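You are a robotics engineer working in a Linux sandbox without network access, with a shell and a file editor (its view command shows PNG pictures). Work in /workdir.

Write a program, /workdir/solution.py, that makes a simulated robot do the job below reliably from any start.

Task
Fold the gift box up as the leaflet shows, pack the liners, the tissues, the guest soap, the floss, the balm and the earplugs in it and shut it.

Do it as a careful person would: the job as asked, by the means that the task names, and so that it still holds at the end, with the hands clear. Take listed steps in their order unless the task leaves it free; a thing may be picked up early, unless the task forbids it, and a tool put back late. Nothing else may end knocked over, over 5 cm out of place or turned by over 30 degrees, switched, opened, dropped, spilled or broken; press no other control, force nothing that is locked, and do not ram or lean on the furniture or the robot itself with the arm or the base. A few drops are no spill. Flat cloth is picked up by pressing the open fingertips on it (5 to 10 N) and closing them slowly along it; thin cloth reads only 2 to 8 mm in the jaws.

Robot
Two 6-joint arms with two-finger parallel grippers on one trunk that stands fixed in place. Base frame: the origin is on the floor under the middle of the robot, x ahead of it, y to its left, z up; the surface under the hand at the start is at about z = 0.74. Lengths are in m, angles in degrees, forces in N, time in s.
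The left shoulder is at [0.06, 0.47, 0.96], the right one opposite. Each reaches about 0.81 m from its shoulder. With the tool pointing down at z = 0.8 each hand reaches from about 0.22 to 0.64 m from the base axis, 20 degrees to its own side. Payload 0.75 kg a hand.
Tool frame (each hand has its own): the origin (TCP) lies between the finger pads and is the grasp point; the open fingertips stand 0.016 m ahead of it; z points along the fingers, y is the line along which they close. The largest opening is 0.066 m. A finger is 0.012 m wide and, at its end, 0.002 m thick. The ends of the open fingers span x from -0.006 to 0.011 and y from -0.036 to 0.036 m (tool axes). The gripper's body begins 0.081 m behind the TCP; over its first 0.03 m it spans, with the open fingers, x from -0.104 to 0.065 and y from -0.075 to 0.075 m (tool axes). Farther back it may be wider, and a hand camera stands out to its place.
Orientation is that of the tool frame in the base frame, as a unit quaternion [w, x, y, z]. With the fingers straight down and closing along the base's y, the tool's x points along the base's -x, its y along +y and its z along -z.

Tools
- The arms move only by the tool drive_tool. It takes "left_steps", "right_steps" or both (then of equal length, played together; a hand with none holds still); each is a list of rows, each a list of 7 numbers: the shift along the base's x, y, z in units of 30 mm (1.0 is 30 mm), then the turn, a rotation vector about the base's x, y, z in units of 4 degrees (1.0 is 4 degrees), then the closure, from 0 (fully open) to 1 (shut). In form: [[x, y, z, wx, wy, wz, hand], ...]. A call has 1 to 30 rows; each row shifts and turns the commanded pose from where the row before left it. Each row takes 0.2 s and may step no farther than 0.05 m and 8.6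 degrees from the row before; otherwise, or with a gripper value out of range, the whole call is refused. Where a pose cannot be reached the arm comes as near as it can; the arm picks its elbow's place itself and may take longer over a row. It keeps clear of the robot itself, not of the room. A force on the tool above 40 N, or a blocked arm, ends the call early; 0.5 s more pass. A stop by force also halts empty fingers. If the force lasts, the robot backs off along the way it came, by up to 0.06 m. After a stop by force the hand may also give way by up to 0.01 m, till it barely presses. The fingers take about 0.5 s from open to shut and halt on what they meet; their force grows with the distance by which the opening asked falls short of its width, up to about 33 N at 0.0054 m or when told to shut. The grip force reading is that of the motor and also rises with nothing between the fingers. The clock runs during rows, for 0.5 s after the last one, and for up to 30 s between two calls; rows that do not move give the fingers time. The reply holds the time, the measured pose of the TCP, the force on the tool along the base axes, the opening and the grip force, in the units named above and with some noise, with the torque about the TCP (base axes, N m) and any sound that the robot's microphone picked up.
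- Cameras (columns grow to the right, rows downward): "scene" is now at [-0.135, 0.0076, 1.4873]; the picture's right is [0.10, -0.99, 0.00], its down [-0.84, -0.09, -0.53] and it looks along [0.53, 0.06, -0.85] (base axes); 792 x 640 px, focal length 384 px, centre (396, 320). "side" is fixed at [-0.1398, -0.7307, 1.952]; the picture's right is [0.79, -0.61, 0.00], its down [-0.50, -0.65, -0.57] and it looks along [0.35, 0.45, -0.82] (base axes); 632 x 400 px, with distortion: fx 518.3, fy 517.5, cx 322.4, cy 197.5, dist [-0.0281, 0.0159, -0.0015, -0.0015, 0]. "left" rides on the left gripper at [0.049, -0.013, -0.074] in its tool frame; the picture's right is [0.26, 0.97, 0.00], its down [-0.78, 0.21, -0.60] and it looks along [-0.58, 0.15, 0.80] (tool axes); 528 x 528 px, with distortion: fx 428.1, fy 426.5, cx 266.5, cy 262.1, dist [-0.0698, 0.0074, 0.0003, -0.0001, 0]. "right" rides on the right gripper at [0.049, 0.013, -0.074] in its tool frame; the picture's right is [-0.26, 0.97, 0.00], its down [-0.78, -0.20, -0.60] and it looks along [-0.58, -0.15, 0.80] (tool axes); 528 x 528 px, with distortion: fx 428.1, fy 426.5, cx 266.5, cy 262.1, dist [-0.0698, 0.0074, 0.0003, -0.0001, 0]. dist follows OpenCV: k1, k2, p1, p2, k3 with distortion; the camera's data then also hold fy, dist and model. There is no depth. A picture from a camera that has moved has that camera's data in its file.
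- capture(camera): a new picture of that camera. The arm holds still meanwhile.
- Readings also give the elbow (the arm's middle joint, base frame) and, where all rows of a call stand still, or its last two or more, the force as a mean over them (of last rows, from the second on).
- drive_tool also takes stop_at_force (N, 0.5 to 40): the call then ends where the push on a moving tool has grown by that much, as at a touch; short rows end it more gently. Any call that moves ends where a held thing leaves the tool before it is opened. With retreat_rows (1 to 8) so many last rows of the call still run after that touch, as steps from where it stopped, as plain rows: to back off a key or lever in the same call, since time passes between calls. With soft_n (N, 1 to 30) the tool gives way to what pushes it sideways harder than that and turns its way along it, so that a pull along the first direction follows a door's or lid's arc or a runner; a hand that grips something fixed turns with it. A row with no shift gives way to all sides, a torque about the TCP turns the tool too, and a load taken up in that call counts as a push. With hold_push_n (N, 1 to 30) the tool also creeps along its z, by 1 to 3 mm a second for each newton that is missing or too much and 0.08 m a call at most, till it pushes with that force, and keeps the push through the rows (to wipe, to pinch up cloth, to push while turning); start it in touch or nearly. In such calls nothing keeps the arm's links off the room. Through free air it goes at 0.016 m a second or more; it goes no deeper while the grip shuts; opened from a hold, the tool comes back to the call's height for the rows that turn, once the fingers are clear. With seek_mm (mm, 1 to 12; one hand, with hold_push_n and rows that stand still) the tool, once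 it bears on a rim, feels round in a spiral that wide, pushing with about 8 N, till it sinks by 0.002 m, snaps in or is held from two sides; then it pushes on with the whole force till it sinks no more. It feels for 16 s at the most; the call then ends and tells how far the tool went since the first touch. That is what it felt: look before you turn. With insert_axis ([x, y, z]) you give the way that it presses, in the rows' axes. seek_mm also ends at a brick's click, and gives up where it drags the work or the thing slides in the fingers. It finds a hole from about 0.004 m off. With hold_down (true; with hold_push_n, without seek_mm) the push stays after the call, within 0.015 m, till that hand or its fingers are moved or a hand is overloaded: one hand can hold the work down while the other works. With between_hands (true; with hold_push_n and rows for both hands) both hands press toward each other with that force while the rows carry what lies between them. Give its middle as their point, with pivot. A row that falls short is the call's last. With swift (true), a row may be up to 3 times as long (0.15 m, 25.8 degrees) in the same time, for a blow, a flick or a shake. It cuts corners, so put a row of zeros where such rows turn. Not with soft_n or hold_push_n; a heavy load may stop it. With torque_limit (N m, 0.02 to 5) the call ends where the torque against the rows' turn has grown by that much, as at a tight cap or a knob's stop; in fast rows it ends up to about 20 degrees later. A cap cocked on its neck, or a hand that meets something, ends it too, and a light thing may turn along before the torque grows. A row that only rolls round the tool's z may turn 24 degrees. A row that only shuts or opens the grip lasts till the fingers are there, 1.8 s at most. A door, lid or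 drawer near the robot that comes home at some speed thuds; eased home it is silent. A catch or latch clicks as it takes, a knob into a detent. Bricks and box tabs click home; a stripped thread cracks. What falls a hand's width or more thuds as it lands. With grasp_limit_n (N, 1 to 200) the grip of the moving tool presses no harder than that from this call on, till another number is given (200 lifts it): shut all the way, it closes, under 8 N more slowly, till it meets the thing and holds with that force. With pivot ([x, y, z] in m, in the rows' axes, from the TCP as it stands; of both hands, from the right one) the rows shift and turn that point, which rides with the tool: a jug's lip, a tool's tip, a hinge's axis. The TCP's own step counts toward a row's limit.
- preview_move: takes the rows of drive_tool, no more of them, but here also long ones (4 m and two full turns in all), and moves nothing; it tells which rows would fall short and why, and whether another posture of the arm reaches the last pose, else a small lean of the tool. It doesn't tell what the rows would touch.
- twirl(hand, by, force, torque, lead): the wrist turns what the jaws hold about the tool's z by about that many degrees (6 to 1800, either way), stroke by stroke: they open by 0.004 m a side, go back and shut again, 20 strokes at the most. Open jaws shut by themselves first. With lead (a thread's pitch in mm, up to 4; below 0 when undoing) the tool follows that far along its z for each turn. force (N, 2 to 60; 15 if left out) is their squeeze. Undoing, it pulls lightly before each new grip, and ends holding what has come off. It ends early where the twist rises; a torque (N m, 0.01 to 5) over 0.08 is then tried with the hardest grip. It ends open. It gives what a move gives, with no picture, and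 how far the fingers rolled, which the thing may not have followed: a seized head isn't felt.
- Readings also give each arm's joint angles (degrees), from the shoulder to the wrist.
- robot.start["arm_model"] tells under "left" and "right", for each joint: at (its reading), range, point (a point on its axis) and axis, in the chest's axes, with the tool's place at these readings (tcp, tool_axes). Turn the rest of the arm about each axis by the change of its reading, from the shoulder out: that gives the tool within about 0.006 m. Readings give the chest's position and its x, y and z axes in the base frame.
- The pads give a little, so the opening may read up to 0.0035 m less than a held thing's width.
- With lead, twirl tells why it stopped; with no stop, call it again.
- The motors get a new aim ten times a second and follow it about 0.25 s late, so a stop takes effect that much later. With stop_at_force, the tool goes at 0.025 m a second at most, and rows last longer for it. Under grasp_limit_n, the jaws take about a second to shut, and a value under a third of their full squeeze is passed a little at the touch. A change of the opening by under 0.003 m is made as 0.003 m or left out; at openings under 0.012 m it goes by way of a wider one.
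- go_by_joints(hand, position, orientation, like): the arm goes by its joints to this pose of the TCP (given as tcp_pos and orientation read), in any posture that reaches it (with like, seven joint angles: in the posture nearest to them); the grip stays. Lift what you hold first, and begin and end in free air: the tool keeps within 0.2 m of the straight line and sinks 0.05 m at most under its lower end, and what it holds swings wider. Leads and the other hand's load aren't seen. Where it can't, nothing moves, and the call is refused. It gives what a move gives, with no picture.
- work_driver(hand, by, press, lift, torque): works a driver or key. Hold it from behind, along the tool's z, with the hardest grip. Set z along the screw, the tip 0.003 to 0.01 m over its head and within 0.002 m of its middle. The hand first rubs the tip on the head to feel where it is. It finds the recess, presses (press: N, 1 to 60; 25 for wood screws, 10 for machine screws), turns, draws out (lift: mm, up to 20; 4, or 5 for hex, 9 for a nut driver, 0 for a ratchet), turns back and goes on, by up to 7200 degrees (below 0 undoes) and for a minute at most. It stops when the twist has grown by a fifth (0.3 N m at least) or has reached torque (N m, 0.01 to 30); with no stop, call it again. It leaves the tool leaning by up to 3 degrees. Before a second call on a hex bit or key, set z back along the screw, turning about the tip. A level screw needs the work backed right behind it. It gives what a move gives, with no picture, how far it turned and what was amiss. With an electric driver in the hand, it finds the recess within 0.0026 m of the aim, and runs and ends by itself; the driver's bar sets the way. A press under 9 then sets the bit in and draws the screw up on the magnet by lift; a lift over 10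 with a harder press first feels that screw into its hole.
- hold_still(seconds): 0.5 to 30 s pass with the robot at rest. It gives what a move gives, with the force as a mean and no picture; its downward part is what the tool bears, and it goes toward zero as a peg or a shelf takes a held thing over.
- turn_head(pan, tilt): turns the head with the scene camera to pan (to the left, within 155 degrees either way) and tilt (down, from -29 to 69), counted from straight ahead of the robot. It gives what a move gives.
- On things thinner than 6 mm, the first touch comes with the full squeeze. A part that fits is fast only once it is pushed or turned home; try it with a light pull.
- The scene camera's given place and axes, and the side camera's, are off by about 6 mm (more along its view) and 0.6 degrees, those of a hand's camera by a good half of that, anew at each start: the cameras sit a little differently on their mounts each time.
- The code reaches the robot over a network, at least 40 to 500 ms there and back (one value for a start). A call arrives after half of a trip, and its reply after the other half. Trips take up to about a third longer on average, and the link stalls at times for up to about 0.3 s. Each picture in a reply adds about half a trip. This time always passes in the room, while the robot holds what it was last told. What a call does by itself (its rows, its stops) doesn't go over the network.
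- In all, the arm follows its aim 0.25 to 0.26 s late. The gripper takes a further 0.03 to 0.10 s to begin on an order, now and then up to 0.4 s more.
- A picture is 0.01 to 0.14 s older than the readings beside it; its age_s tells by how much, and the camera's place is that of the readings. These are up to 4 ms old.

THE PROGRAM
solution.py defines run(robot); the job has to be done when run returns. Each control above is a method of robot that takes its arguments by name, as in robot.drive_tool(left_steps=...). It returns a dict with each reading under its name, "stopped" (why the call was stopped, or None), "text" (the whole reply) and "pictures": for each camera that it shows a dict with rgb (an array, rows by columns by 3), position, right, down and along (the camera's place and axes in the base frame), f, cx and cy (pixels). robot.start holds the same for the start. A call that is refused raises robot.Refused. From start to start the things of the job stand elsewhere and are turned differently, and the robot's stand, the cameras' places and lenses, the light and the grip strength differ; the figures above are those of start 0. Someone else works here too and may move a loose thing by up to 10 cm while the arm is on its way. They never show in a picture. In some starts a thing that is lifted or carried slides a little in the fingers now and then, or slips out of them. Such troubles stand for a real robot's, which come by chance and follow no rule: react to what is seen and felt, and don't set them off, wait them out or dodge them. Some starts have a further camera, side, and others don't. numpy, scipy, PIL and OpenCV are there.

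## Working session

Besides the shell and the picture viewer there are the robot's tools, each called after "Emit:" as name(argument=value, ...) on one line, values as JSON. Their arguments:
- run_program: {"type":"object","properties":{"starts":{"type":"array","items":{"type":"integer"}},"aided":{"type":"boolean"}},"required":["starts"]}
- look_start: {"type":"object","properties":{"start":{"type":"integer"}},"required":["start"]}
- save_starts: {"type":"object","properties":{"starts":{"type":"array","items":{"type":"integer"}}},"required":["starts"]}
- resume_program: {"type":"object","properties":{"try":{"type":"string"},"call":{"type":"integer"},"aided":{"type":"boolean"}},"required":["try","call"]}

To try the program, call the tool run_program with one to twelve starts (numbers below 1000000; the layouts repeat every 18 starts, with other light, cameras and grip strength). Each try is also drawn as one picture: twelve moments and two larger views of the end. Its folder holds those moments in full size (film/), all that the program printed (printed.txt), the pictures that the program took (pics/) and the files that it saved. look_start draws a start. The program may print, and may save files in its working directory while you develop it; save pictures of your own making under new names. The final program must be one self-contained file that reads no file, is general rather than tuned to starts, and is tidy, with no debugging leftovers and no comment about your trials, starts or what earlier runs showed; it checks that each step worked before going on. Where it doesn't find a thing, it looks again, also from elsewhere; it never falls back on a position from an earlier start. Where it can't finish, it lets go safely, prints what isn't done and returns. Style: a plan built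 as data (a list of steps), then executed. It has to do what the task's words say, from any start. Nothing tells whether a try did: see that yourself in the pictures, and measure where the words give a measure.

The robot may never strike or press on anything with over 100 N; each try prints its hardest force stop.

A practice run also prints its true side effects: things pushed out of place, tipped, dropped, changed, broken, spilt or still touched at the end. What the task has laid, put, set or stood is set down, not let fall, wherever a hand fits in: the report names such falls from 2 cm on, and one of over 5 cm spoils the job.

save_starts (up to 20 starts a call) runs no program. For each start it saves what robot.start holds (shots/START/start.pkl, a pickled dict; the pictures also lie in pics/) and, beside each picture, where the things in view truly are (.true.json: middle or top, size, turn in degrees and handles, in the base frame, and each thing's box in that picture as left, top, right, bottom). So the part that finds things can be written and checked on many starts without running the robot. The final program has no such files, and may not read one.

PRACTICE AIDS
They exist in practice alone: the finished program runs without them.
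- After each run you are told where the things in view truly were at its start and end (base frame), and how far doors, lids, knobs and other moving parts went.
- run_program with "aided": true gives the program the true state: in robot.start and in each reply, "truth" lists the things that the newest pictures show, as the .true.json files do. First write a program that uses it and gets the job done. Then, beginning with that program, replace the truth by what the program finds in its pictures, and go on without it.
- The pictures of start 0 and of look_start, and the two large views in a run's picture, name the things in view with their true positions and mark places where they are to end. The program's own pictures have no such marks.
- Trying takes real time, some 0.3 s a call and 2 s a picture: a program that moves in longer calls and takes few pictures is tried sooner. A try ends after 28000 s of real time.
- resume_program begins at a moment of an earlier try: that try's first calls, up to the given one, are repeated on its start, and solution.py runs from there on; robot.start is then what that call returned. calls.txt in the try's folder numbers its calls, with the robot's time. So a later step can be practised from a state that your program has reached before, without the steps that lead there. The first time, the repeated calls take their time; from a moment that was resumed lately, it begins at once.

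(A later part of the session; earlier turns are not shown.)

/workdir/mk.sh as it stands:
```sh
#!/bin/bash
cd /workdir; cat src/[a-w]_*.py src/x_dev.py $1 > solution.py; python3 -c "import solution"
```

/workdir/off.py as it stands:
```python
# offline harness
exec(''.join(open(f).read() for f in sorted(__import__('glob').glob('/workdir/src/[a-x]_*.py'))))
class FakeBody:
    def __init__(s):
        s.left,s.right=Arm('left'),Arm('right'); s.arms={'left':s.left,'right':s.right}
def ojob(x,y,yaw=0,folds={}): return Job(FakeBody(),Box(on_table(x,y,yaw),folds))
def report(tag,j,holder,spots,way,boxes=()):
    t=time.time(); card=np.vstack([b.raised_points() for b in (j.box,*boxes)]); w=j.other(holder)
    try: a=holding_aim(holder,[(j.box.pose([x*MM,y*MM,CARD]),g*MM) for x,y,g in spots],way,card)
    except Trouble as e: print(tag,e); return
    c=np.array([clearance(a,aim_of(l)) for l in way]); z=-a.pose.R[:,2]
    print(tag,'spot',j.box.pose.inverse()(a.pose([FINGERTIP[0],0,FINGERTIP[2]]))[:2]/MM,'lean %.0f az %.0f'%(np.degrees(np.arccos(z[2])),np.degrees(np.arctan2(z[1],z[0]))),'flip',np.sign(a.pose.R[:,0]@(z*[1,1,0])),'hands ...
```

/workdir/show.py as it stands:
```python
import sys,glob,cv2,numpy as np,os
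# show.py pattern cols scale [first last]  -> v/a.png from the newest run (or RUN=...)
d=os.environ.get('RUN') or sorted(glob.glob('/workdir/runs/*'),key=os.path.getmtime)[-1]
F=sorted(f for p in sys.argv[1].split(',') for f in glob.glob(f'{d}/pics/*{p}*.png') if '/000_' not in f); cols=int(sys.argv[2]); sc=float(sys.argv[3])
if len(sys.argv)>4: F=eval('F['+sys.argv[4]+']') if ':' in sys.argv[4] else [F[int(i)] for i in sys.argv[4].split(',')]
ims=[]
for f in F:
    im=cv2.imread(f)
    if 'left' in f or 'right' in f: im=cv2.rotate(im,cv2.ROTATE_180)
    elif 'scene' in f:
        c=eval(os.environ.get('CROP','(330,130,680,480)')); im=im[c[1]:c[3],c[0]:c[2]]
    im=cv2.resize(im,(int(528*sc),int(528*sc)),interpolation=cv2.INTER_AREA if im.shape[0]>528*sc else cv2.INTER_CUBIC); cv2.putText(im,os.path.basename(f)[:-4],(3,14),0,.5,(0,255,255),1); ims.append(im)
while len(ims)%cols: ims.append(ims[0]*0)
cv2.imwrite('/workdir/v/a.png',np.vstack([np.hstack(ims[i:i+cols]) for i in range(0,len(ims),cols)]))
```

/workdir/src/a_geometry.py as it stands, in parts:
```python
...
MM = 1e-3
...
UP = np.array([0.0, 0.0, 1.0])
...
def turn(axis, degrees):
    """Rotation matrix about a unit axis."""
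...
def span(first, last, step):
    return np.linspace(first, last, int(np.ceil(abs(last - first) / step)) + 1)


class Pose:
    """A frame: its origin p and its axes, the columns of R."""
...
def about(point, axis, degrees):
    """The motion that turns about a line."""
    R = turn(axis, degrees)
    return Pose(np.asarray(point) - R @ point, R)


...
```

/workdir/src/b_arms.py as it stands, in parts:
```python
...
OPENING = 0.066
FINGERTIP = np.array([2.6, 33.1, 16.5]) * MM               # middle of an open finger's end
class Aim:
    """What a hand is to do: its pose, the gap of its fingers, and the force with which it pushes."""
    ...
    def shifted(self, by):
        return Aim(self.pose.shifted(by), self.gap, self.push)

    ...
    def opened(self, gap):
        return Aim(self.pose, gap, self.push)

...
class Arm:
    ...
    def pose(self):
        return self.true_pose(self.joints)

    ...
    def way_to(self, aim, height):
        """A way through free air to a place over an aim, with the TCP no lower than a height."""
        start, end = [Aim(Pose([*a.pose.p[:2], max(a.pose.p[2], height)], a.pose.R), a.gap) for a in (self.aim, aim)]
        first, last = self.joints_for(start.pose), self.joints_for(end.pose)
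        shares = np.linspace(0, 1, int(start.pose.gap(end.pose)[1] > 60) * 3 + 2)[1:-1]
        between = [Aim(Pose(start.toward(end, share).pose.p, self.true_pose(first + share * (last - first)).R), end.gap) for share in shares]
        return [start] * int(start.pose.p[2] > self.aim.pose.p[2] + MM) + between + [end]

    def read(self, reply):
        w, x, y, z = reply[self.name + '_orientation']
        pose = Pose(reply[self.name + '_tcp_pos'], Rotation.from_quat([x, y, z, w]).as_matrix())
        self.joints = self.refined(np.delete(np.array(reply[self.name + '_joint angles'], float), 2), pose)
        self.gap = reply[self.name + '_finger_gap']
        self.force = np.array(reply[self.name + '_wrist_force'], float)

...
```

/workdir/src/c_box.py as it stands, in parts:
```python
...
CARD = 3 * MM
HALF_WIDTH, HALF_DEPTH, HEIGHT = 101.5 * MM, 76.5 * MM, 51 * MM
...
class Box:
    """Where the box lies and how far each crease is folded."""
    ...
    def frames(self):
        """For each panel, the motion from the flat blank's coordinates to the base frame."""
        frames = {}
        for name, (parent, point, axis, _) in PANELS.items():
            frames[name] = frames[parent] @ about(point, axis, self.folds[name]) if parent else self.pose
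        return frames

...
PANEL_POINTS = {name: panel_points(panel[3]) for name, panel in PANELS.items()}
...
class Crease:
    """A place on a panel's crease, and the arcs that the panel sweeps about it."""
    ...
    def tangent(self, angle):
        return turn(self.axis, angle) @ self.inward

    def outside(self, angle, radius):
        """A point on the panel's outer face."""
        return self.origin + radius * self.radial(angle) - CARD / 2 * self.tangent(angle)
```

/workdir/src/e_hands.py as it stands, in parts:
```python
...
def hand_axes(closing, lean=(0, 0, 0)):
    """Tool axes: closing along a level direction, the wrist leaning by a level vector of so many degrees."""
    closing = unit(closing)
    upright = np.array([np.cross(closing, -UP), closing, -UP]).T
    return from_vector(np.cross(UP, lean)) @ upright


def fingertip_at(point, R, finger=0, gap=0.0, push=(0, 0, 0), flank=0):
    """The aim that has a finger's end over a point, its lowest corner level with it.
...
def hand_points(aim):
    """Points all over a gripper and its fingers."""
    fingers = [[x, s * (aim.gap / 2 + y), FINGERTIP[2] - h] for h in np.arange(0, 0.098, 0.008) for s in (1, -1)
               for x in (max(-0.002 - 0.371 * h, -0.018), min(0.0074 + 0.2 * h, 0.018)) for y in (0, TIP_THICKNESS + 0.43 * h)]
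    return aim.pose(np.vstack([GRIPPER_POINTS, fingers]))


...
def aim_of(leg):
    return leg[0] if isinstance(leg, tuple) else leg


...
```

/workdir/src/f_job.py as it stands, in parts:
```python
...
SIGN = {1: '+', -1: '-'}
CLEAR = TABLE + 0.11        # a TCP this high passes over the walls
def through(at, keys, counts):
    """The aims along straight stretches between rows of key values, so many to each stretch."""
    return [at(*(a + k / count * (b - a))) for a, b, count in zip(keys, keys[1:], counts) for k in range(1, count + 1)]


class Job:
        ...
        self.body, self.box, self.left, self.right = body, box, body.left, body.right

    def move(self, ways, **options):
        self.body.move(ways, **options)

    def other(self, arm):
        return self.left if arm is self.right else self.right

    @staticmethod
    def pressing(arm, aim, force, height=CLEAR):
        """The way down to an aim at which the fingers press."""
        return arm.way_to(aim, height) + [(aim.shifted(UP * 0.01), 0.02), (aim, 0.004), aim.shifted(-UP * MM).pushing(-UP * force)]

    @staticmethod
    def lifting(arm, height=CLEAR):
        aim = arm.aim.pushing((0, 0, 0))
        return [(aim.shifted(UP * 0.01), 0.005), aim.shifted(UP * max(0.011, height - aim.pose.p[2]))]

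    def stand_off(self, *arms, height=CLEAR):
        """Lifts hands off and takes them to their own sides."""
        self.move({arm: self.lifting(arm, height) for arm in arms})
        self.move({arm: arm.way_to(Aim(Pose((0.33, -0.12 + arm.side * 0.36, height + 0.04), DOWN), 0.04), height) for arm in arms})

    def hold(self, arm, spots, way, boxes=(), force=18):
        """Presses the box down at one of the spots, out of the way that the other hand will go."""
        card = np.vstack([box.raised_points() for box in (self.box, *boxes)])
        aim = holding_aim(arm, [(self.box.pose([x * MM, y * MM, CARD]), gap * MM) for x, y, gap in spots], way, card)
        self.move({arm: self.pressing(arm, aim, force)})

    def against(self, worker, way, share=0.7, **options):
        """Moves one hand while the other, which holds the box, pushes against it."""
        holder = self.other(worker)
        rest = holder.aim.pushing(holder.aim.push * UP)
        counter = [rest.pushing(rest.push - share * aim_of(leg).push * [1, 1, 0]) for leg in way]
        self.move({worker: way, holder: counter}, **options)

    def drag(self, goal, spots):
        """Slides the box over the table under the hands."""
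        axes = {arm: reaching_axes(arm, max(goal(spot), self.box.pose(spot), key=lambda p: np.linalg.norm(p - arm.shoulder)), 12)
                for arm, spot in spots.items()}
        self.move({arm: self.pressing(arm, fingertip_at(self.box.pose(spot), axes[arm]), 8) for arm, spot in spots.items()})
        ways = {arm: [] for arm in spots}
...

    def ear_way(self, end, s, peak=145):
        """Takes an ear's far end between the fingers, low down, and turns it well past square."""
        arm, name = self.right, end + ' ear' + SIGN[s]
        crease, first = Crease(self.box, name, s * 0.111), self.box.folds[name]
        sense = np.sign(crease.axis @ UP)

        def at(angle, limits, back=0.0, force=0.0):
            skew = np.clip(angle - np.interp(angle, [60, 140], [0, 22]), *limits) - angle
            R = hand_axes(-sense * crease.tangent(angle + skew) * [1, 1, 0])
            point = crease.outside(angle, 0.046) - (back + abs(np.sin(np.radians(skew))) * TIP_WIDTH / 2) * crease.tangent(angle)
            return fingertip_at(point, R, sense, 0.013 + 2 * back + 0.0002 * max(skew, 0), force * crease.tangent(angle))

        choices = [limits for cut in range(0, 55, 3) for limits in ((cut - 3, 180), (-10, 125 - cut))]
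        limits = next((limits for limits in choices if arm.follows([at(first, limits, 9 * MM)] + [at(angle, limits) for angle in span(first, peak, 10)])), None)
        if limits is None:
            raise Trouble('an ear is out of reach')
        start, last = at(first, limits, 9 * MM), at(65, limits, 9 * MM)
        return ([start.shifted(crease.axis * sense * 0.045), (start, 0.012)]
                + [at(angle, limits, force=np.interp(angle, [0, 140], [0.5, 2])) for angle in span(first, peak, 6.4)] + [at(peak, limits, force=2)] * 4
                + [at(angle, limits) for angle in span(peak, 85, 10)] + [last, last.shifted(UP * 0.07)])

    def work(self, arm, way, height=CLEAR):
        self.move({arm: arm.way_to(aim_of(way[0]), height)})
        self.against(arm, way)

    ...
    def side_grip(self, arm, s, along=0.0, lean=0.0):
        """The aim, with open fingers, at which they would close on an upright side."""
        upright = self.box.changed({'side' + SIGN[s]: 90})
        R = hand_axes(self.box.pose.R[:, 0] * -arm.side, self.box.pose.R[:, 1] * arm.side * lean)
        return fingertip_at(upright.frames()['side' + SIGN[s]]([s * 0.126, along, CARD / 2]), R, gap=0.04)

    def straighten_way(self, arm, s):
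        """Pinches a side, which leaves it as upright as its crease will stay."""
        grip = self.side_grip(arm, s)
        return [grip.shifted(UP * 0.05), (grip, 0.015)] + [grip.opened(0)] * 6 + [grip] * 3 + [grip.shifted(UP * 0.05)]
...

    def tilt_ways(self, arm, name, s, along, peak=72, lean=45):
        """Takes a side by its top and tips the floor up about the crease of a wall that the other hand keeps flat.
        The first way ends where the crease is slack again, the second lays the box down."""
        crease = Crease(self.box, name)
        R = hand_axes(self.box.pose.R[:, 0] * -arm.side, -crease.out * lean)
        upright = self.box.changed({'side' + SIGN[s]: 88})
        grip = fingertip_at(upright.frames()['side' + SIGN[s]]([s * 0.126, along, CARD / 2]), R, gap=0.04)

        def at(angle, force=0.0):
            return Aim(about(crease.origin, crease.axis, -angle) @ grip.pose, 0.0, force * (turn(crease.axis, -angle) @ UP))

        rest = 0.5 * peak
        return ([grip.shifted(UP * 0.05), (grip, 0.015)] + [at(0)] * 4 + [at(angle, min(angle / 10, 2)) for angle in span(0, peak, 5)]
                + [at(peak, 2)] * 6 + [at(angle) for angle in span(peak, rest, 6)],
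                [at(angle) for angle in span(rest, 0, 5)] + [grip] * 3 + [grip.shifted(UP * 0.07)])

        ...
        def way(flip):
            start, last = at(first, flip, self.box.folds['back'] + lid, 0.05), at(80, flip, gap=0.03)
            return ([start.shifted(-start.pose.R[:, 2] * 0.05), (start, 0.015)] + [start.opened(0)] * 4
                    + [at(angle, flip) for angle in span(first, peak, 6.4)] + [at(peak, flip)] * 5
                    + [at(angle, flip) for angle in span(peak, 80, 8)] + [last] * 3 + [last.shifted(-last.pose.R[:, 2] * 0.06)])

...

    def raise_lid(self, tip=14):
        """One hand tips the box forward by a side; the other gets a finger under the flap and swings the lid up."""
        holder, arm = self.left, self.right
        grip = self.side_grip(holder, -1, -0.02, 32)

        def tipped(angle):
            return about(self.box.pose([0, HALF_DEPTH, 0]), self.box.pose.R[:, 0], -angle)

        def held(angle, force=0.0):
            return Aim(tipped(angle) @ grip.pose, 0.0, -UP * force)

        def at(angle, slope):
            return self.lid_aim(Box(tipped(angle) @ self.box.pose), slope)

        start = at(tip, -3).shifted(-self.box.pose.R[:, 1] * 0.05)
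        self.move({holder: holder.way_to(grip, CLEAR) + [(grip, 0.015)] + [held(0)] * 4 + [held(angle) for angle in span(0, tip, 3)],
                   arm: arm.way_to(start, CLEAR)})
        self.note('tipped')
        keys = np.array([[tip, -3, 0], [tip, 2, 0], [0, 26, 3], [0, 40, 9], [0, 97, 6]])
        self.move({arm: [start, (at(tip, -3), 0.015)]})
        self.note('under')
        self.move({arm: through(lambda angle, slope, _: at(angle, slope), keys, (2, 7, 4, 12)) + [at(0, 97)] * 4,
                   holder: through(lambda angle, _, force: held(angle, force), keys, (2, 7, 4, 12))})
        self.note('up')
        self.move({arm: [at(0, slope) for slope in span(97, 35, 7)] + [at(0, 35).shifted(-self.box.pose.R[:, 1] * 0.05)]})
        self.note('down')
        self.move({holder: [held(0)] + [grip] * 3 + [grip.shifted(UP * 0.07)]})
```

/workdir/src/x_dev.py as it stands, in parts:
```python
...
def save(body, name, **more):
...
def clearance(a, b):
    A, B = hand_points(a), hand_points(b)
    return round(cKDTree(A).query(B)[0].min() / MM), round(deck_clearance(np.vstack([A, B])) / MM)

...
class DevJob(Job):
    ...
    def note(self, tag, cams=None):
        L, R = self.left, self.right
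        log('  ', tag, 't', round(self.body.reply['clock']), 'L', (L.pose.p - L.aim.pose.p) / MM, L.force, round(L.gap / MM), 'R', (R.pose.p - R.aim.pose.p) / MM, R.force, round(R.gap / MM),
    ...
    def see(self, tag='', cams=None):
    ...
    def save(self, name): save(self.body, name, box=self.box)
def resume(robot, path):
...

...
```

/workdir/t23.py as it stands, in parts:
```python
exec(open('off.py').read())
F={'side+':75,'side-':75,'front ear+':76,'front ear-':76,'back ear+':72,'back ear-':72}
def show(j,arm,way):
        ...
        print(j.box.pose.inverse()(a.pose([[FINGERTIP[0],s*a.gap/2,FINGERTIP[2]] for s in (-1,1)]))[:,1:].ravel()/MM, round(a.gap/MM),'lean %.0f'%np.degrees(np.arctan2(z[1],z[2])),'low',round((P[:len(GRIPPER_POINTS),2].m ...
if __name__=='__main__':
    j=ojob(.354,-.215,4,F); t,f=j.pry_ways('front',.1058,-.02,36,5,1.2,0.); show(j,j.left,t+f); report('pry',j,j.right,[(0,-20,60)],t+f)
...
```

```bash
cd /workdir; python3 - <<'E'
s=open('src/f_job.py').read()
s=s.replace("def tilt_ways(self, arm, name, s, along, peak=72, lean=45):","def tilt_ways(self, arm, name, s, along, peak=72, lean=45, follow=1.0):")
s=s.replace("""            return Aim(about(crease.origin, crease.axis, -angle) @ grip.pose, 0.0, force * (turn(crease.axis, -angle) @ UP))
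""","""            pose = about(crease.origin, crease.axis, -angle) @ about(pads, crease.axis, (1 - follow) * angle) @ grip.pose
            return Aim(pose, 0.0, force * (turn(crease.axis, -angle) @ UP))
""")
s=s.replace("""R, gap=0.04)

        def at(angle, force=0.0):
            pose""","""R, gap=0.04)
        pads = grip.pose(FINGERTIP * [1, 0, 0.3])

        def at(angle, force=0.0):
            pose""")
open('src/f_job.py','w').write(s)
E
cat > t26.py <<'E'
exec(open('t23.py').read().split("if __name__")[0])
F={'side+':89,'side-':89,'front ear+':90,'front ear-':90,'back ear+':75,'back ear-':66,'front':90,'rim':81,'inner':98}
for x,y in ((.38,-.133),(.38,-.15)):
  j=ojob(x,y,0,F)
  for al,peak,lean,fo in ((.0,48,45,.35),(.01,48,40,.3),(.0,48,35,.0)):
    a,b=j.tilt_ways(j.left,'back',-1,al,peak,lean,fo)
    c=Crease(j.box,'back'); boxes=[Box(about(c.origin,c.axis,-t)@j.box.pose,{**F,'back':t,'back ear+':88,'back ear-':88}) for t in (20,peak)]
    print(x,y,al); show(j,j.left,a[1:18:5]); report('tilt',j,j.right,[(0,-100,40),(0,-105,30)],a,boxes)
    print('card',cKDTree(j.box.frames()['rim'](PANEL_POINTS['rim'])).query(hand_points(aim_of(a[1])))[0].min()/MM, cKDTree(boxes[1].frames()['rim'](PANEL_POINTS['rim'])).query(hand_points(aim_of(a[18])))[0].min()/MM)
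E
python3 t26.py
```

```text
0.38 -0.133 0.0
[ 0.  29.4  0.  29.4] 40 lean 45 low 23 deck 23 True [64.1 49.3 80.1 65.1 19.9 97.4]
[ 0.  29.4  0.  29.4] 0 lean 45 low 23 deck 23 True [64.1 49.3 80.1 65.1 19.9 97.4]
[-20.7  59.6 -20.7  59.6] 0 lean 37 low 74 deck 36 True [ 66.2  50.6  65.7  26.8  32.3 137.4]
[-52.1  78.4 -52.1  78.4] 0 lean 28 low 114 deck 62 True [ 68.4  62.9  34.   12.   57.1 154.3]
tilt spot [   0. -100.] lean 36 az -93 flip 1.0 hands/deck [51 23] card 14 unreach [] 28 0.2s
card 12.588282354475162 4.030118273837438
0.38 -0.133 0.01
[10.  29.1 10.  29.1] 40 lean 40 low 35 deck 23 True [ 64.3  48.2  79.2  47.5  22.2 114.6]
[10.  29.1 10.  29.1] 0 lean 40 low 35 deck 23 True [ 64.3  48.2  79.2  47.5  22.2 114.6]
[-11.8  63.3 -11.8  63.3] 0 lean 33 low 87 deck 44 True [ 66.3  49.9  64.5  21.3  36.9 142.5]
[-45.7  85.3 -45.7  85.3] 0 lean 26 low 127 deck 72 True [ 68.5  63.4  30.7  10.3  62.1 155.6]
tilt spot [   0. -100.] lean 24 az -93 flip 1.0 hands/deck [35 23] card 14 unreach [] 28 0.2s
card 10.22403097338981 7.023776060559104
0.38 -0.133 0.0
[ 0.  28.7  0.  28.7] 40 lean 35 low 47 deck 23 True [ 65.5  50.7  71.4  29.8  28.6 132.9]
[ 0.  28.7  0.  28.7] 0 lean 35 low 47 deck 23 True [ 65.5  50.7  71.4  29.8  28.6 132.9]
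[-22.1  59.4 -22.1  59.4] 0 lean 35 low 78 deck 38 True [ 66.4  51.4  63.2  23.6  34.8 140.6]
[-54.8  78.4 -54.8  78.4] 0 lean 35 low 97 deck 54 True [ 67.7  57.3  47.7  18.4  43.4 147.9]
tilt spot [   0. -100.] lean 24 az -93 flip 1.0 hands/deck [36 23] card 14 unreach [] 28 0.2s
card 23.34094717157329 5.122746206371067
0.38 -0.15 0.0
[ 0.  29.4  0.  29.4] 40 lean 45 low 23 deck 23 True [ 64.9  51.7  74.8  58.   20.7 105.4]
[ 0.  29.4  0.  29.4] 0 lean 45 low 23 deck 23 True [ 64.9  51.7  74.8  58.   20.7 105.4]
[-20.7  59.6 -20.7  59.6] 0 lean 37 low 74 deck 36 True [ 66.9  54.   58.9  24.   35.1 141.1]
[-52.1  78.4 -52.1  78.4] 0 lean 28 low 114 deck 62 False [ 69.   74.2  11.4  10.5  68.  157.4]
tilt spot [   0. -100.] lean 36 az -95 flip 1.0 hands/deck [51 23] card 15 unreach [16, 17, 18, 19, 20, 21, 22, 23] 28 0.2s
card 12.588282354475162 4.030118273837525
0.38 -0.15 0.01
[10.  29.1 10.  29.1] 40 lean 40 low 35 deck 23 True [ 65.1  50.8  73.8  42.2  23.7 120.8]
[10.  29.1 10.  29.1] 0 lean 40 low 35 deck 23 True [ 65.1  50.8  73.8  42.2  23.7 120.8]
[-11.8  63.3 -11.8  63.3] 0 lean 33 low 87 deck 44 True [ 67.   53.4  57.5  19.3  39.9 145.4]
[-45.7  85.3 -45.7  85.3] 0 lean 26 low 127 deck 72 False [ 69.1  73.1  11.4   9.4  71.5 158. ]
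tilt spot [   0. -100.] lean 36 az -95 flip 1.0 hands/deck [53 23] card 15 unreach [16, 17, 18, 19, 20, 21, 22, 23] 28 0.2s
card 10.224030973389787 7.023776060559104
0.38 -0.15 0.0
[ 0.  28.7  0.  28.7] 40 lean 35 low 47 deck 23 True [ 66.2  53.7  65.2  26.6  31.1 137. ]
[ 0.  28.7  0.  28.7] 0 lean 35 low 47 deck 23 True [ 66.2  53.7  65.2  26.6  31.1 137. ]
[-22.1  59.4 -22.1  59.4] 0 lean 35 low 78 deck 38 True [ 67.1  55.1  56.   21.3  37.9 143.9]
[-54.8  78.4 -54.8  78.4] 0 lean 35 low 97 deck 54 True [ 68.4  62.9  36.5  16.4  48.5 151. ]
tilt spot [   0. -100.] lean 24 az -95 flip 1.0 hands/deck [36 23] card 13 unreach [] 28 0.2s
card 23.340947171573276 5.122746206370973
```

```bash
cd /workdir; python3 - <<'E'
s=open('src/f_job.py').read()
s=s.replace("def tilt_ways(self, arm, name, s, along, peak=72, lean=45, follow=1.0):","def tilt_ways(self, arm, name, s, along, peak=72, lean=45):")
s=s.replace("""            pose = about(crease.origin, crease.axis, -angle) @ about(pads, crease.axis, (1 - follow) * angle) @ grip.pose
            return Aim(pose, 0.0, force * (turn(crease.axis, -angle) @ UP))
""","""            return Aim(about(crease.origin, crease.axis, -angle) @ grip.pose, 0.0, force * (turn(crease.axis, -angle) @ UP))
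""")
s=s.replace("""        pads = grip.pose(FINGERTIP * [1, 0, 0.3])
""","")
i=s.index("    def raise_lid")
s=s[:i]+'''    @staticmethod
    def flap_aim(box, gap=0.0, pull=0.0, flip=1, depth=22):
        """The aim that has the flap's edge straight between the fingers."""
        frame = box.frames()['flap']
        R = np.array([np.cross(flip * frame.R[:, 2], frame.R[:, 1]), flip * frame.R[:, 2], frame.R[:, 1]]).T
        return Aim(Pose(frame([0, -0.3123 + depth * MM, CARD / 2]) - R @ (FINGERTIP * [1, 0, 1]), R), gap, -pull * R[:, 2])

    def raise_ways(self, tip=20):
        """One hand tips the box forward by a side; the other takes the flap and swings the back wall up by it."""
        grip = self.side_grip(self.left, -1, -0.02, 30)

        def tipped(angle):
            return about(self.box.pose([0, HALF_DEPTH, 0]), self.box.pose.R[:, 0], -angle)

        def held(angle, back=0.0, pull=0.0, press=0.0):
            return Aim(tipped(angle) @ grip.pose, 0.0, -UP * press - at(angle, back, pull).push)

        def at(angle, back, pull=0.0, press=0.0):
            return self.flap_aim(Box(tipped(angle) @ self.box.pose, {**self.box.folds, 'back': back}), pull=pull)

        start = at(tip - 2, -3).opened(OPENING)
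        keys, counts = np.array([[tip - 2, -3, 0, 0], [tip - 2, -3, 6, 0], [0, 28, 6, 5], [0, 42, 1, 8], [0, 97, 0, 8], [0, 97, 0, 8], [0, 60, 0, 8]]), (2, 8, 3, 9, 2, 6)
        return ([(grip, 0.015)] + [held(0)] * 4 + [held(angle) for angle in span(0, tip, 3)],
                [start.shifted(-start.pose.R[:, 2] * 0.05), (start, 0.015)] + [start.opened(0)] * 4,
                through(held, keys, counts), through(at, keys, counts))
'''
open('src/f_job.py','w').write(s)
E
cat > t26.py <<'E'
exec(open('t23.py').read().split("if __name__")[0])
F={'side+':89,'side-':89,'front ear+':90,'front ear-':90,'back ear+':75,'back ear-':66,'front':90,'rim':81,'inner':98}
j=ojob(.38,-.133,0,F)
a,b,c,d=j.raise_ways()
show(j,j.left,a[::5]); print(); show(j,j.right,b[:2]+d[::3])
print([clearance(u,v) for u,v in zip(c,d)][::3])
E
python3 t26.py
```

```text
[-20.   28.4 -20.   28.4] 40 lean 30 low 60 deck 24 True [ 66.9  56.5  57.5  18.   39.4 145.7]
[-20.   28.4 -20.   28.4] 0 lean 30 low 60 deck 24 True [ 66.9  56.5  57.5  18.   39.4 145.7]
[-10.   51.3 -10.   51.3] 0 lean 44 low 47 deck 25 True [ 64.6  48.1  76.7  52.9  22.  110.5]

[-331.9   85.1 -314.8  148.9] 66 lean -75 low 70 deck 138 True [-31.2  35.4 113.5  55.8  92.3 -63.8]
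[-283.6   72.2 -266.5  135.9] 66 lean -75 low 57 deck 138 True [-24.5  35.5 118.4  61.8  86.9 -66.4]
[-275.1  104.  -275.1  104. ] 0 lean -75 low 57 deck 138 True [-24.5  35.5 118.4  61.8  86.9 -66.4]
[-275.   104.1 -275.   104.1] 0 lean -72 low 63 deck 138 True [-24.   33.3 119.2  60.8  84.5 -64.9]
[-271.9  103.4 -271.9  103.4] 0 lean -67 low 73 deck 138 True [-22.5  30.1 120.5  59.6  80.4 -62.6]
[-265.3  101.9 -265.3  101.9] 0 lean -62 low 81 deck 139 True [-20.3  27.  122.   58.7  76.  -60.1]
[-235.4  144.6 -235.4  144.6] 0 lean -48 low 154 deck 160 True [-10.4  11.3 124.1  52.3  67.7 -41.6]
[-182.3  187.3 -182.3  187.3] 0 lean -30 low 235 deck 202 True [  8.4   0.6 118.1  34.   61.3  -8.3]
[-118.5  211.1 -118.5  211.1] 0 lean -11 low 282 deck 228 True [ 28.6   4.3 103.5  10.8  67.1  24.9]
[-50.4 213.7 -50.4 213.7] 0 lean 7 low 288 deck 229 True [44.1 19.1 81.5 -5.1 84.3 44.8]
[-73.4 215.3 -73.4 215.3] 0 lean 1 low 293 deck 230 True [39.6 13.1 89.8 -0.7 77.6 39.7]
[-141.4  205.2 -141.4  205.2] 0 lean -18 low 271 deck 225 True [ 21.9   1.5 109.4  18.4  63.5  14.5]
[(285, 25), (282, 25), (263, 25), (240, 24), (211, 24), (171, 24), (131, 24), (68, 24), (96, 24), (146, 24)]
```

```bash
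cd /workdir; cat > exp.py <<'E'
def run(robot):
    j=resume(robot,'059_start16/lid'); L,R=j.left,j.right
    j.cams=('scene',); j.move({L:j.lifting(L)}); j.see('begin')
    a,b,c,d=j.raise_ways()
    j.move({L:L.way_to(aim_of(a[0]),CLEAR)+a, R:R.way_to(b[0],CLEAR)}); j.note('tipped',('scene','right'))
    j.move({R:b}); j.note('pinched',('scene','right'))
    j.move({L:c[:13],R:d[:13]}); j.note('broken')
    j.move({L:c[13:24],R:d[13:24]}); j.note('up')
    j.move({L:c[24:],R:d[24:]}); j.note('rest')
    o=R.aim.opened(.05); j.move({R:[o]*3+[o.shifted(-o.pose.R[:,2]*.05)]}); j.note('off',('scene','right'))
    j.see('end'); j.save('back')
E
./mk.sh exp.py
```

```text
(no output)
```

Emit:
resume_program(try="059_start16", call=346, aided=true)

```text
start 16: the program ran to its end; ended at 962 s after 18 calls; force stops 0; side effects: care box right side is still touched; picture: runs/061_start16/film.png
truly, at the start (base frame, m): gift box middle [0.339, -0.138, 0.741], turned -178.0 degrees; liners middle [0.446, 0.136, 0.757], turned -178.0 degrees; gift box inside top [0.339, -0.139, 0.743], turned -178.0 degrees; tissues middle [0.365, 0.212, 0.757], turned -174.0 degrees; guest soap middle [0.444, 0.214, 0.754], turned 178.0 degrees; floss middle [0.29, 0.132, 0.752], turned 87.0 degrees; balm middle [0.368, 0.134, 0.753], turned 102.0 degrees; earplugs middle [0.288, 0.21, 0.756], turned -176.0 degrees; gift box front wall middle [0.336, -0.036, 0.741], turned to -0.0 degrees (shut 90.0, open 0.0); gift box wall top middle [0.336, -0.008, 0.741], turned to -0.0 degrees (shut 90.0, open 0.0); gift box inner wall middle [0.335, 0.02, 0.741], turned to -0.0 degrees (shut 90.0, open 0.0); gift box left front ear middle [0.463, -0.032, 0.741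], turned to -0.0 degrees (shut 90.0, open 0.0); goods tray middle [0.367, 0.173, 0.746], turned 92.0 degrees; gift box right front ear middle [0.21, -0.039, 0.741], turned to -0.0 degrees (shut 90.0, open 0.0); gift box left side middle [0.466, -0.134, 0.741], turned to 0.0 degrees (shut 90.0, open 0.0); gift box right side middle [0.213, -0.141, 0.741], turned to 0.0 degrees (shut 90.0, open 0.0)
truly, at the end (base frame, m): gift box middle [0.382, -0.133, 0.742], turned -180.0 degrees; liners middle [0.446, 0.136, 0.757], turned -178.0 degrees; gift box inside top [0.382, -0.134, 0.743], turned -180.0 degrees; tissues middle [0.365, 0.212, 0.757], turned -174.0 degrees; guest soap middle [0.444, 0.214, 0.754], turned 178.0 degrees; floss middle [0.29, 0.132, 0.752], turned 87.0 degrees; balm middle [0.368, 0.134, 0.753], turned 102.0 degrees; earplugs middle [0.288, 0.21, 0.756], turned -176.0 degrees; gift box right side middle [0.28, -0.133, 0.767], turned to 89.2 degrees (shut 90.0, open 0.0); gift box right back ear middle [0.307, -0.217, 0.767], turned to 67.3 degrees (shut 90.0, open 0.0); gift box inner wall middle [0.382, -0.063, 0.768], turned to 98.1 degrees (shut 90.0, open 0.0); gift box wall top middle [0.382, -0.059, 0.793], turned to 81.0 degrees (shut 90.0, open 0.0); gift box front wall middle [0.382, -0.056, 0.767], turned to 89.5 degrees (shut 90.0, open 0.0); gift box lid flap middle [0.383, -0.383, 0.85], turned to 1.4 degrees (shut 90.0, open 0.0); gift box back wall middle [0.383, -0.234, 0.742], turned to 0.1 degrees (shut 90.0, open 0.0); gift box right lid wing middle [0.267, -0.316, 0.79], turned to 0.2 degrees (shut 90.0, open 0.0)
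truly, parts that move: gift box front wall turns from 90 (shut) to 0 (open) degrees: -0 at the start, -0 to 89.5 on the way, 89.5 at the end; gift box wall top turns from 90 (shut) to 0 (open) degrees: -0 at the start, -0 to 81 on the way, 81 at the end; gift box inner wall turns from 90 (shut) to 0 (open) degrees: -0 at the start, -0 to 98.2 on the way, 98.1 at the end; gift box left front ear turns from 90 (shut) to 0 (open) degrees: -0 at the start, -0 to -0 on the way, -0 at the end; gift box right front ear turns from 90 (shut) to 0 (open) degrees: -0 at the start, -0 to -0 on the way, -0 at the end; gift box left side turns from 90 (shut) to 0 (open) degrees: 0 at the start, 0 to 89 on the way, 89 at the end; gift box right side turns from 90 (shut) to 0 (open) degrees: 0 at the start, 0 to 89.3 on the way, 89.2 at the end; gift box back wall turns from 90 (shut) to 0 (open) degrees: 0.3 at the start, -2.2 to 9.9 on the way, 0.1 at the end
```

```bash
cd /workdir; ./lg; CROP='(380,100,740,460)' python3 show.py scene,right 4 0.6
```

```text
begin call 348 box [ 377.8 -129.2] 1.2 tilt 0 {'rim': 80.9, 'inner': 98.2, 'front': 89.5, 'side+': 89.0, 'side-': 89.2, 'back ear+': 75.2, 'back ear-': 66.4}
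   tipped t 947 L [-2.8  1.7  0.9] [  5.2 -10.9  -7.8] 2 R [2.1 2.3 1.7] [ 1.6 -1.6  3.1] 66 []
      call 351 box [ 379.9 -118.2] 0.5 tilt 18 {'side-': 89.3, 'flap': 1.0, 'back ear-': 66.4, 'inner': 98.1, 'rim': 81.0, 'front': 89.5, 'back': -1.4}
   pinched t 950 L [-2.2  2.4  1.3] [ 3.7 -7.9 -6.6] 2 R [2.5 1.4 1.7] [ 2.5 -2.7  1.9] 2 []
      call 354 box [ 379.9 -117.6] 0.6 tilt 18 {'side-': 89.3, 'back ear-': 66.4, 'lid': -1.2, 'inner': 98.1, 'rim': 81.0, 'front': 89.5, 'back': -2.2}
   broken t 954 L [-1.7  0.1  2.3] [-1.9  3.1 12.1] 2 R [ 1.2  0.7 -5.5] [11.2 -0.6 -8.5] 2 []
      call 356 box [ 381.7 -131.7] 0.1 tilt 1 {'side-': 88.5, 'flap': -6.9, 'back ear-': 67.0, 'lid': 40.0, 'inner': 98.1, 'rim': 81.0, 'front': 89.5, 'back': 9.9}
   up t 957 L [ 4.2 -1.9 12.6] [ 0.1  6.  19.6] 3 R [  1.4  -8.2 -11.4] [-12.7 -17.7 -14.9] 2 []
      call 358 box [ 384.7 -125.2] 4.3 tilt 9 {'side-': 88.3, 'flap': -9.2, 'back ear-': 68.2, 'lid': 93.7, 'inner': 98.1, 'rim': 81.0, 'front': 89.5}
   rest t 959 L [-0.4 -1.4  5.4] [ 0.3  0.  13.1] 2 R [-1.9  0.  -4.7] [-0.4 -0.3  0.7] 2 []
      call 360 box [ 382.6 -132.9] 0.2 tilt 4 {'side-': 89.2, 'flap': -9.8, 'back ear-': 68.4, 'lid': 60.7, 'inner': 98.1, 'rim': 81.0, 'front': 89.5, 'back': 8.5}
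   off t 961 L [-0.6 -0.6  1.8] [ 1.4 -1.6  9.8] 2 R [-0.5  0.1 -2.3] [-0.4  0.2 -6.4] 50 []
      call 363 box [ 382.1 -132.5] 0.2 tilt 0 {'side-': 89.2, 'back ear-': 67.3, 'inner': 98.1, 'rim': 81.0, 'front': 89.5, 'flap': 1.4}
end call 364 box [ 382.1 -132.5] 0.2 tilt 0 {'side-': 89.2, 'back ear-': 67.3, 'inner': 98.1, 'rim': 81.0, 'front': 89.5, 'flap': 1.4}
saved back at call 364
```

View /workdir/v/a.png

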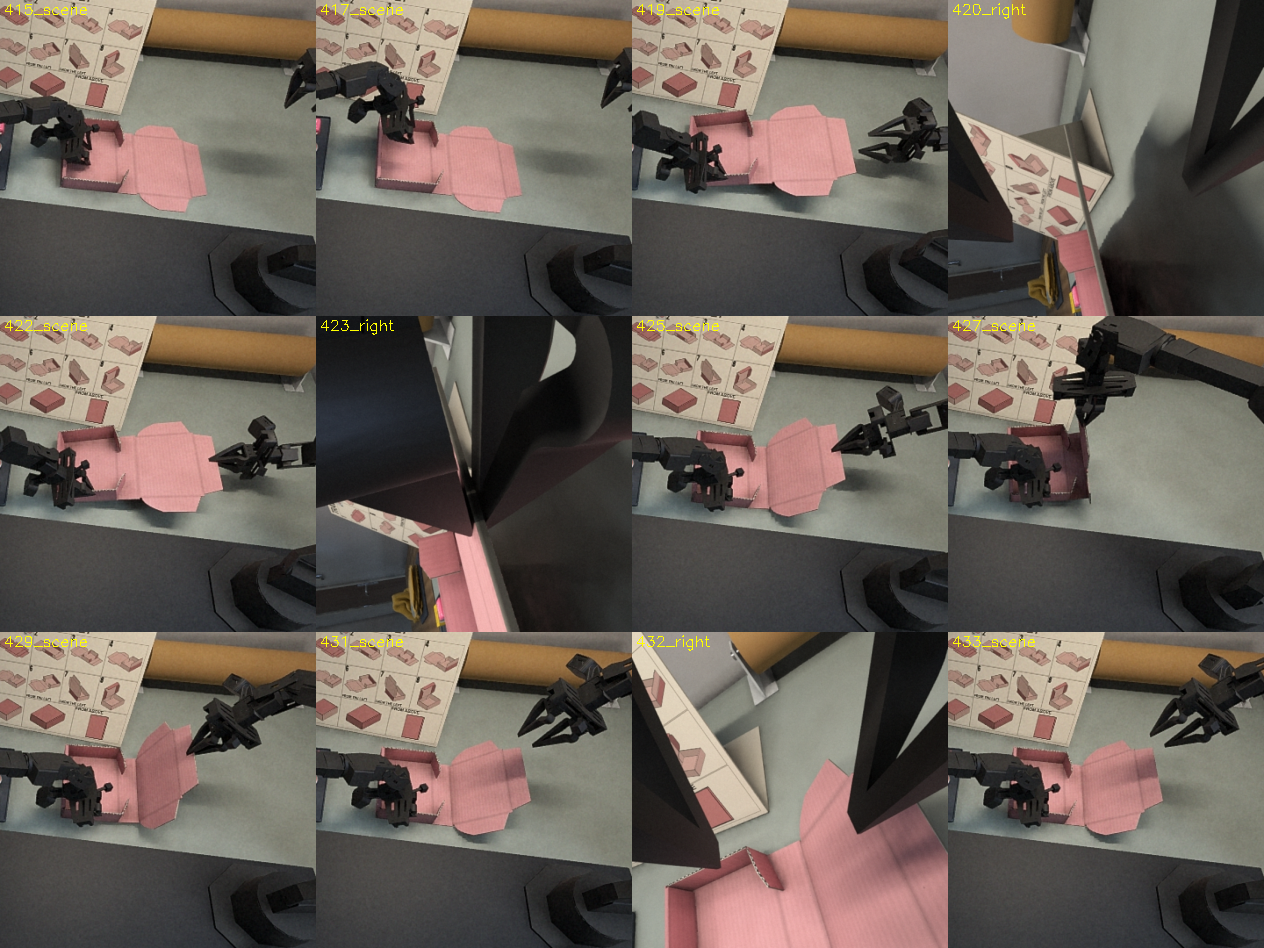

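```bash
cd /workdir; python3 - <<'E'
s=open('src/f_job.py').read()
i=s.index("    def ear_way"); k=s.index("    def work(")
s=s[:i]+'''    def ear_way(self, end, s, peak=148):
        """Sweeps an ear inward with one finger and squeezes it against its side, so that it springs back to square."""
        name = end + ' ear' + SIGN[s]
        crease, first, outboard = Crease(self.box, name, s * 0.134), self.box.folds[name], s * self.box.pose.R[:, 0]
        R = hand_axes(self.box.pose.R[:, 0] * (1 if end == 'front' else -1))

        def at(angle, back=0.0, force=0.0):
            ahead = crease.tangent(angle)
            pad = crease.outside(angle, 0.039) - ahead * (back + np.abs(ahead @ R) @ [9 * MM, 4 * MM, 0]) + outboard * 4 * MM
            gap = (crease.origin - pad) @ outboard + np.interp(angle, [100, peak], [14, 2]) * MM
            return fingertip_at(pad, R, -np.sign(R[:, 1] @ outboard), max(gap, 0.013), force * ahead)

        start, folded, last = at(first, 9 * MM), at(peak, force=1), at(80, 7 * MM)
        return ([start.shifted(UP * 0.035), (start, 0.012)] + [at(angle, force=2) for angle in span(first, peak, 8)]
                + [folded.opened(folded.gap - 8 * MM)] * 5 + [at(angle) for angle in span(peak, 90, 12)] + [last, last.shifted(UP * 0.05)])

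'''+s[k:]
s=s.replace('''    def work(self, arm, way, height=CLEAR):
        self.move({arm: arm.way_to(aim_of(way[0]), height)})
        self.against(arm, way)''','''    def work(self, arm, way, height=CLEAR, **options):
        self.move({arm: arm.way_to(aim_of(way[0]), height)})
        self.against(arm, way, **options)''')
open('src/f_job.py','w').write(s)
E
cat > t26.py <<'E'
exec(open('t23.py').read().split("if __name__")[0])
F={'side+':86,'side-':86}
j=ojob(.357,-.21,0,F)
for end in ('back','front'):
  for s in (1,-1):
    w=j.ear_way(end,s)
    print(end,s,aim_of(w[0]).pose.R[:,0]); 
    if s<0: show(j,j.right,w[1:24:7])
    report('ear',j,j.left,[(0,55,60),(-s*20,55,60),(-s*30,102,60)] if end=='back' else [(0,160,60),(-s*55,158,60),(-s*72,165,35)],w)
E
python3 t26.py
```

```text
back 1 [ 0. -1.  0.]
ear spot [ 0. 55.] lean 33 az 100 flip 1.0 hands/deck [35 88] card 31 unreach [] 35 0.3s
back -1 [ 0. -1.  0.]
[-112.5   32.9 -112.5   32.9] 13 lean -0 low 111 deck 13 True [ 41.7   4.8 147.2   0.   28.  -48.3]
[-108.1   35.4 -108.1   35.4] 31 lean -0 low 114 deck 30 True [ 38.4   7.1 142.4   0.   30.5 -51.6]
[-76.8  36.7 -76.8  36.7] 50 lean -0 low 115 deck 31 True [ 42.3  10.4 136.6   0.   33.1 -47.7]
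[-45.5  35.9 -45.5  35.9] 19 lean -0 low 114 deck 42 True [ 46.7  13.2 131.9   0.   34.9 -43.3]
ear spot [ 0. 55.] lean 39 az 85 flip 1.0 hands/deck [39 13] card 34 unreach [] 35 0.3s
front 1 [0. 1. 0.]
ear spot [-55. 158.] lean 24 az 100 flip 1.0 hands/deck [39 37] card 16 unreach [] 35 0.2s
front -1 [0. 1. 0.]
[112.5  32.9 112.5  32.9] 13 lean -0 low 111 deck 13 True [ 65.5  27.5 106.7   0.   45.8 155.5]
[108.1  35.4 108.1  35.4] 31 lean -0 low 114 deck 30 True [ 62.   28.2 104.7  -0.   47.1 152. ]
[76.8 36.7 76.8 36.7] 50 lean -0 low 115 deck 31 True [ 58.5  25.1 110.3   0.   44.6 148.5]
[45.5 35.9 45.5 35.9] 19 lean -0 low 114 deck 42 True [ 56.   21.7 116.7  -0.   41.6 146. ]
ear spot [ 55. 158.] lean 24 az 94 flip 1.0 hands/deck [42 13] card 26 unreach [] 35 0.3s
```

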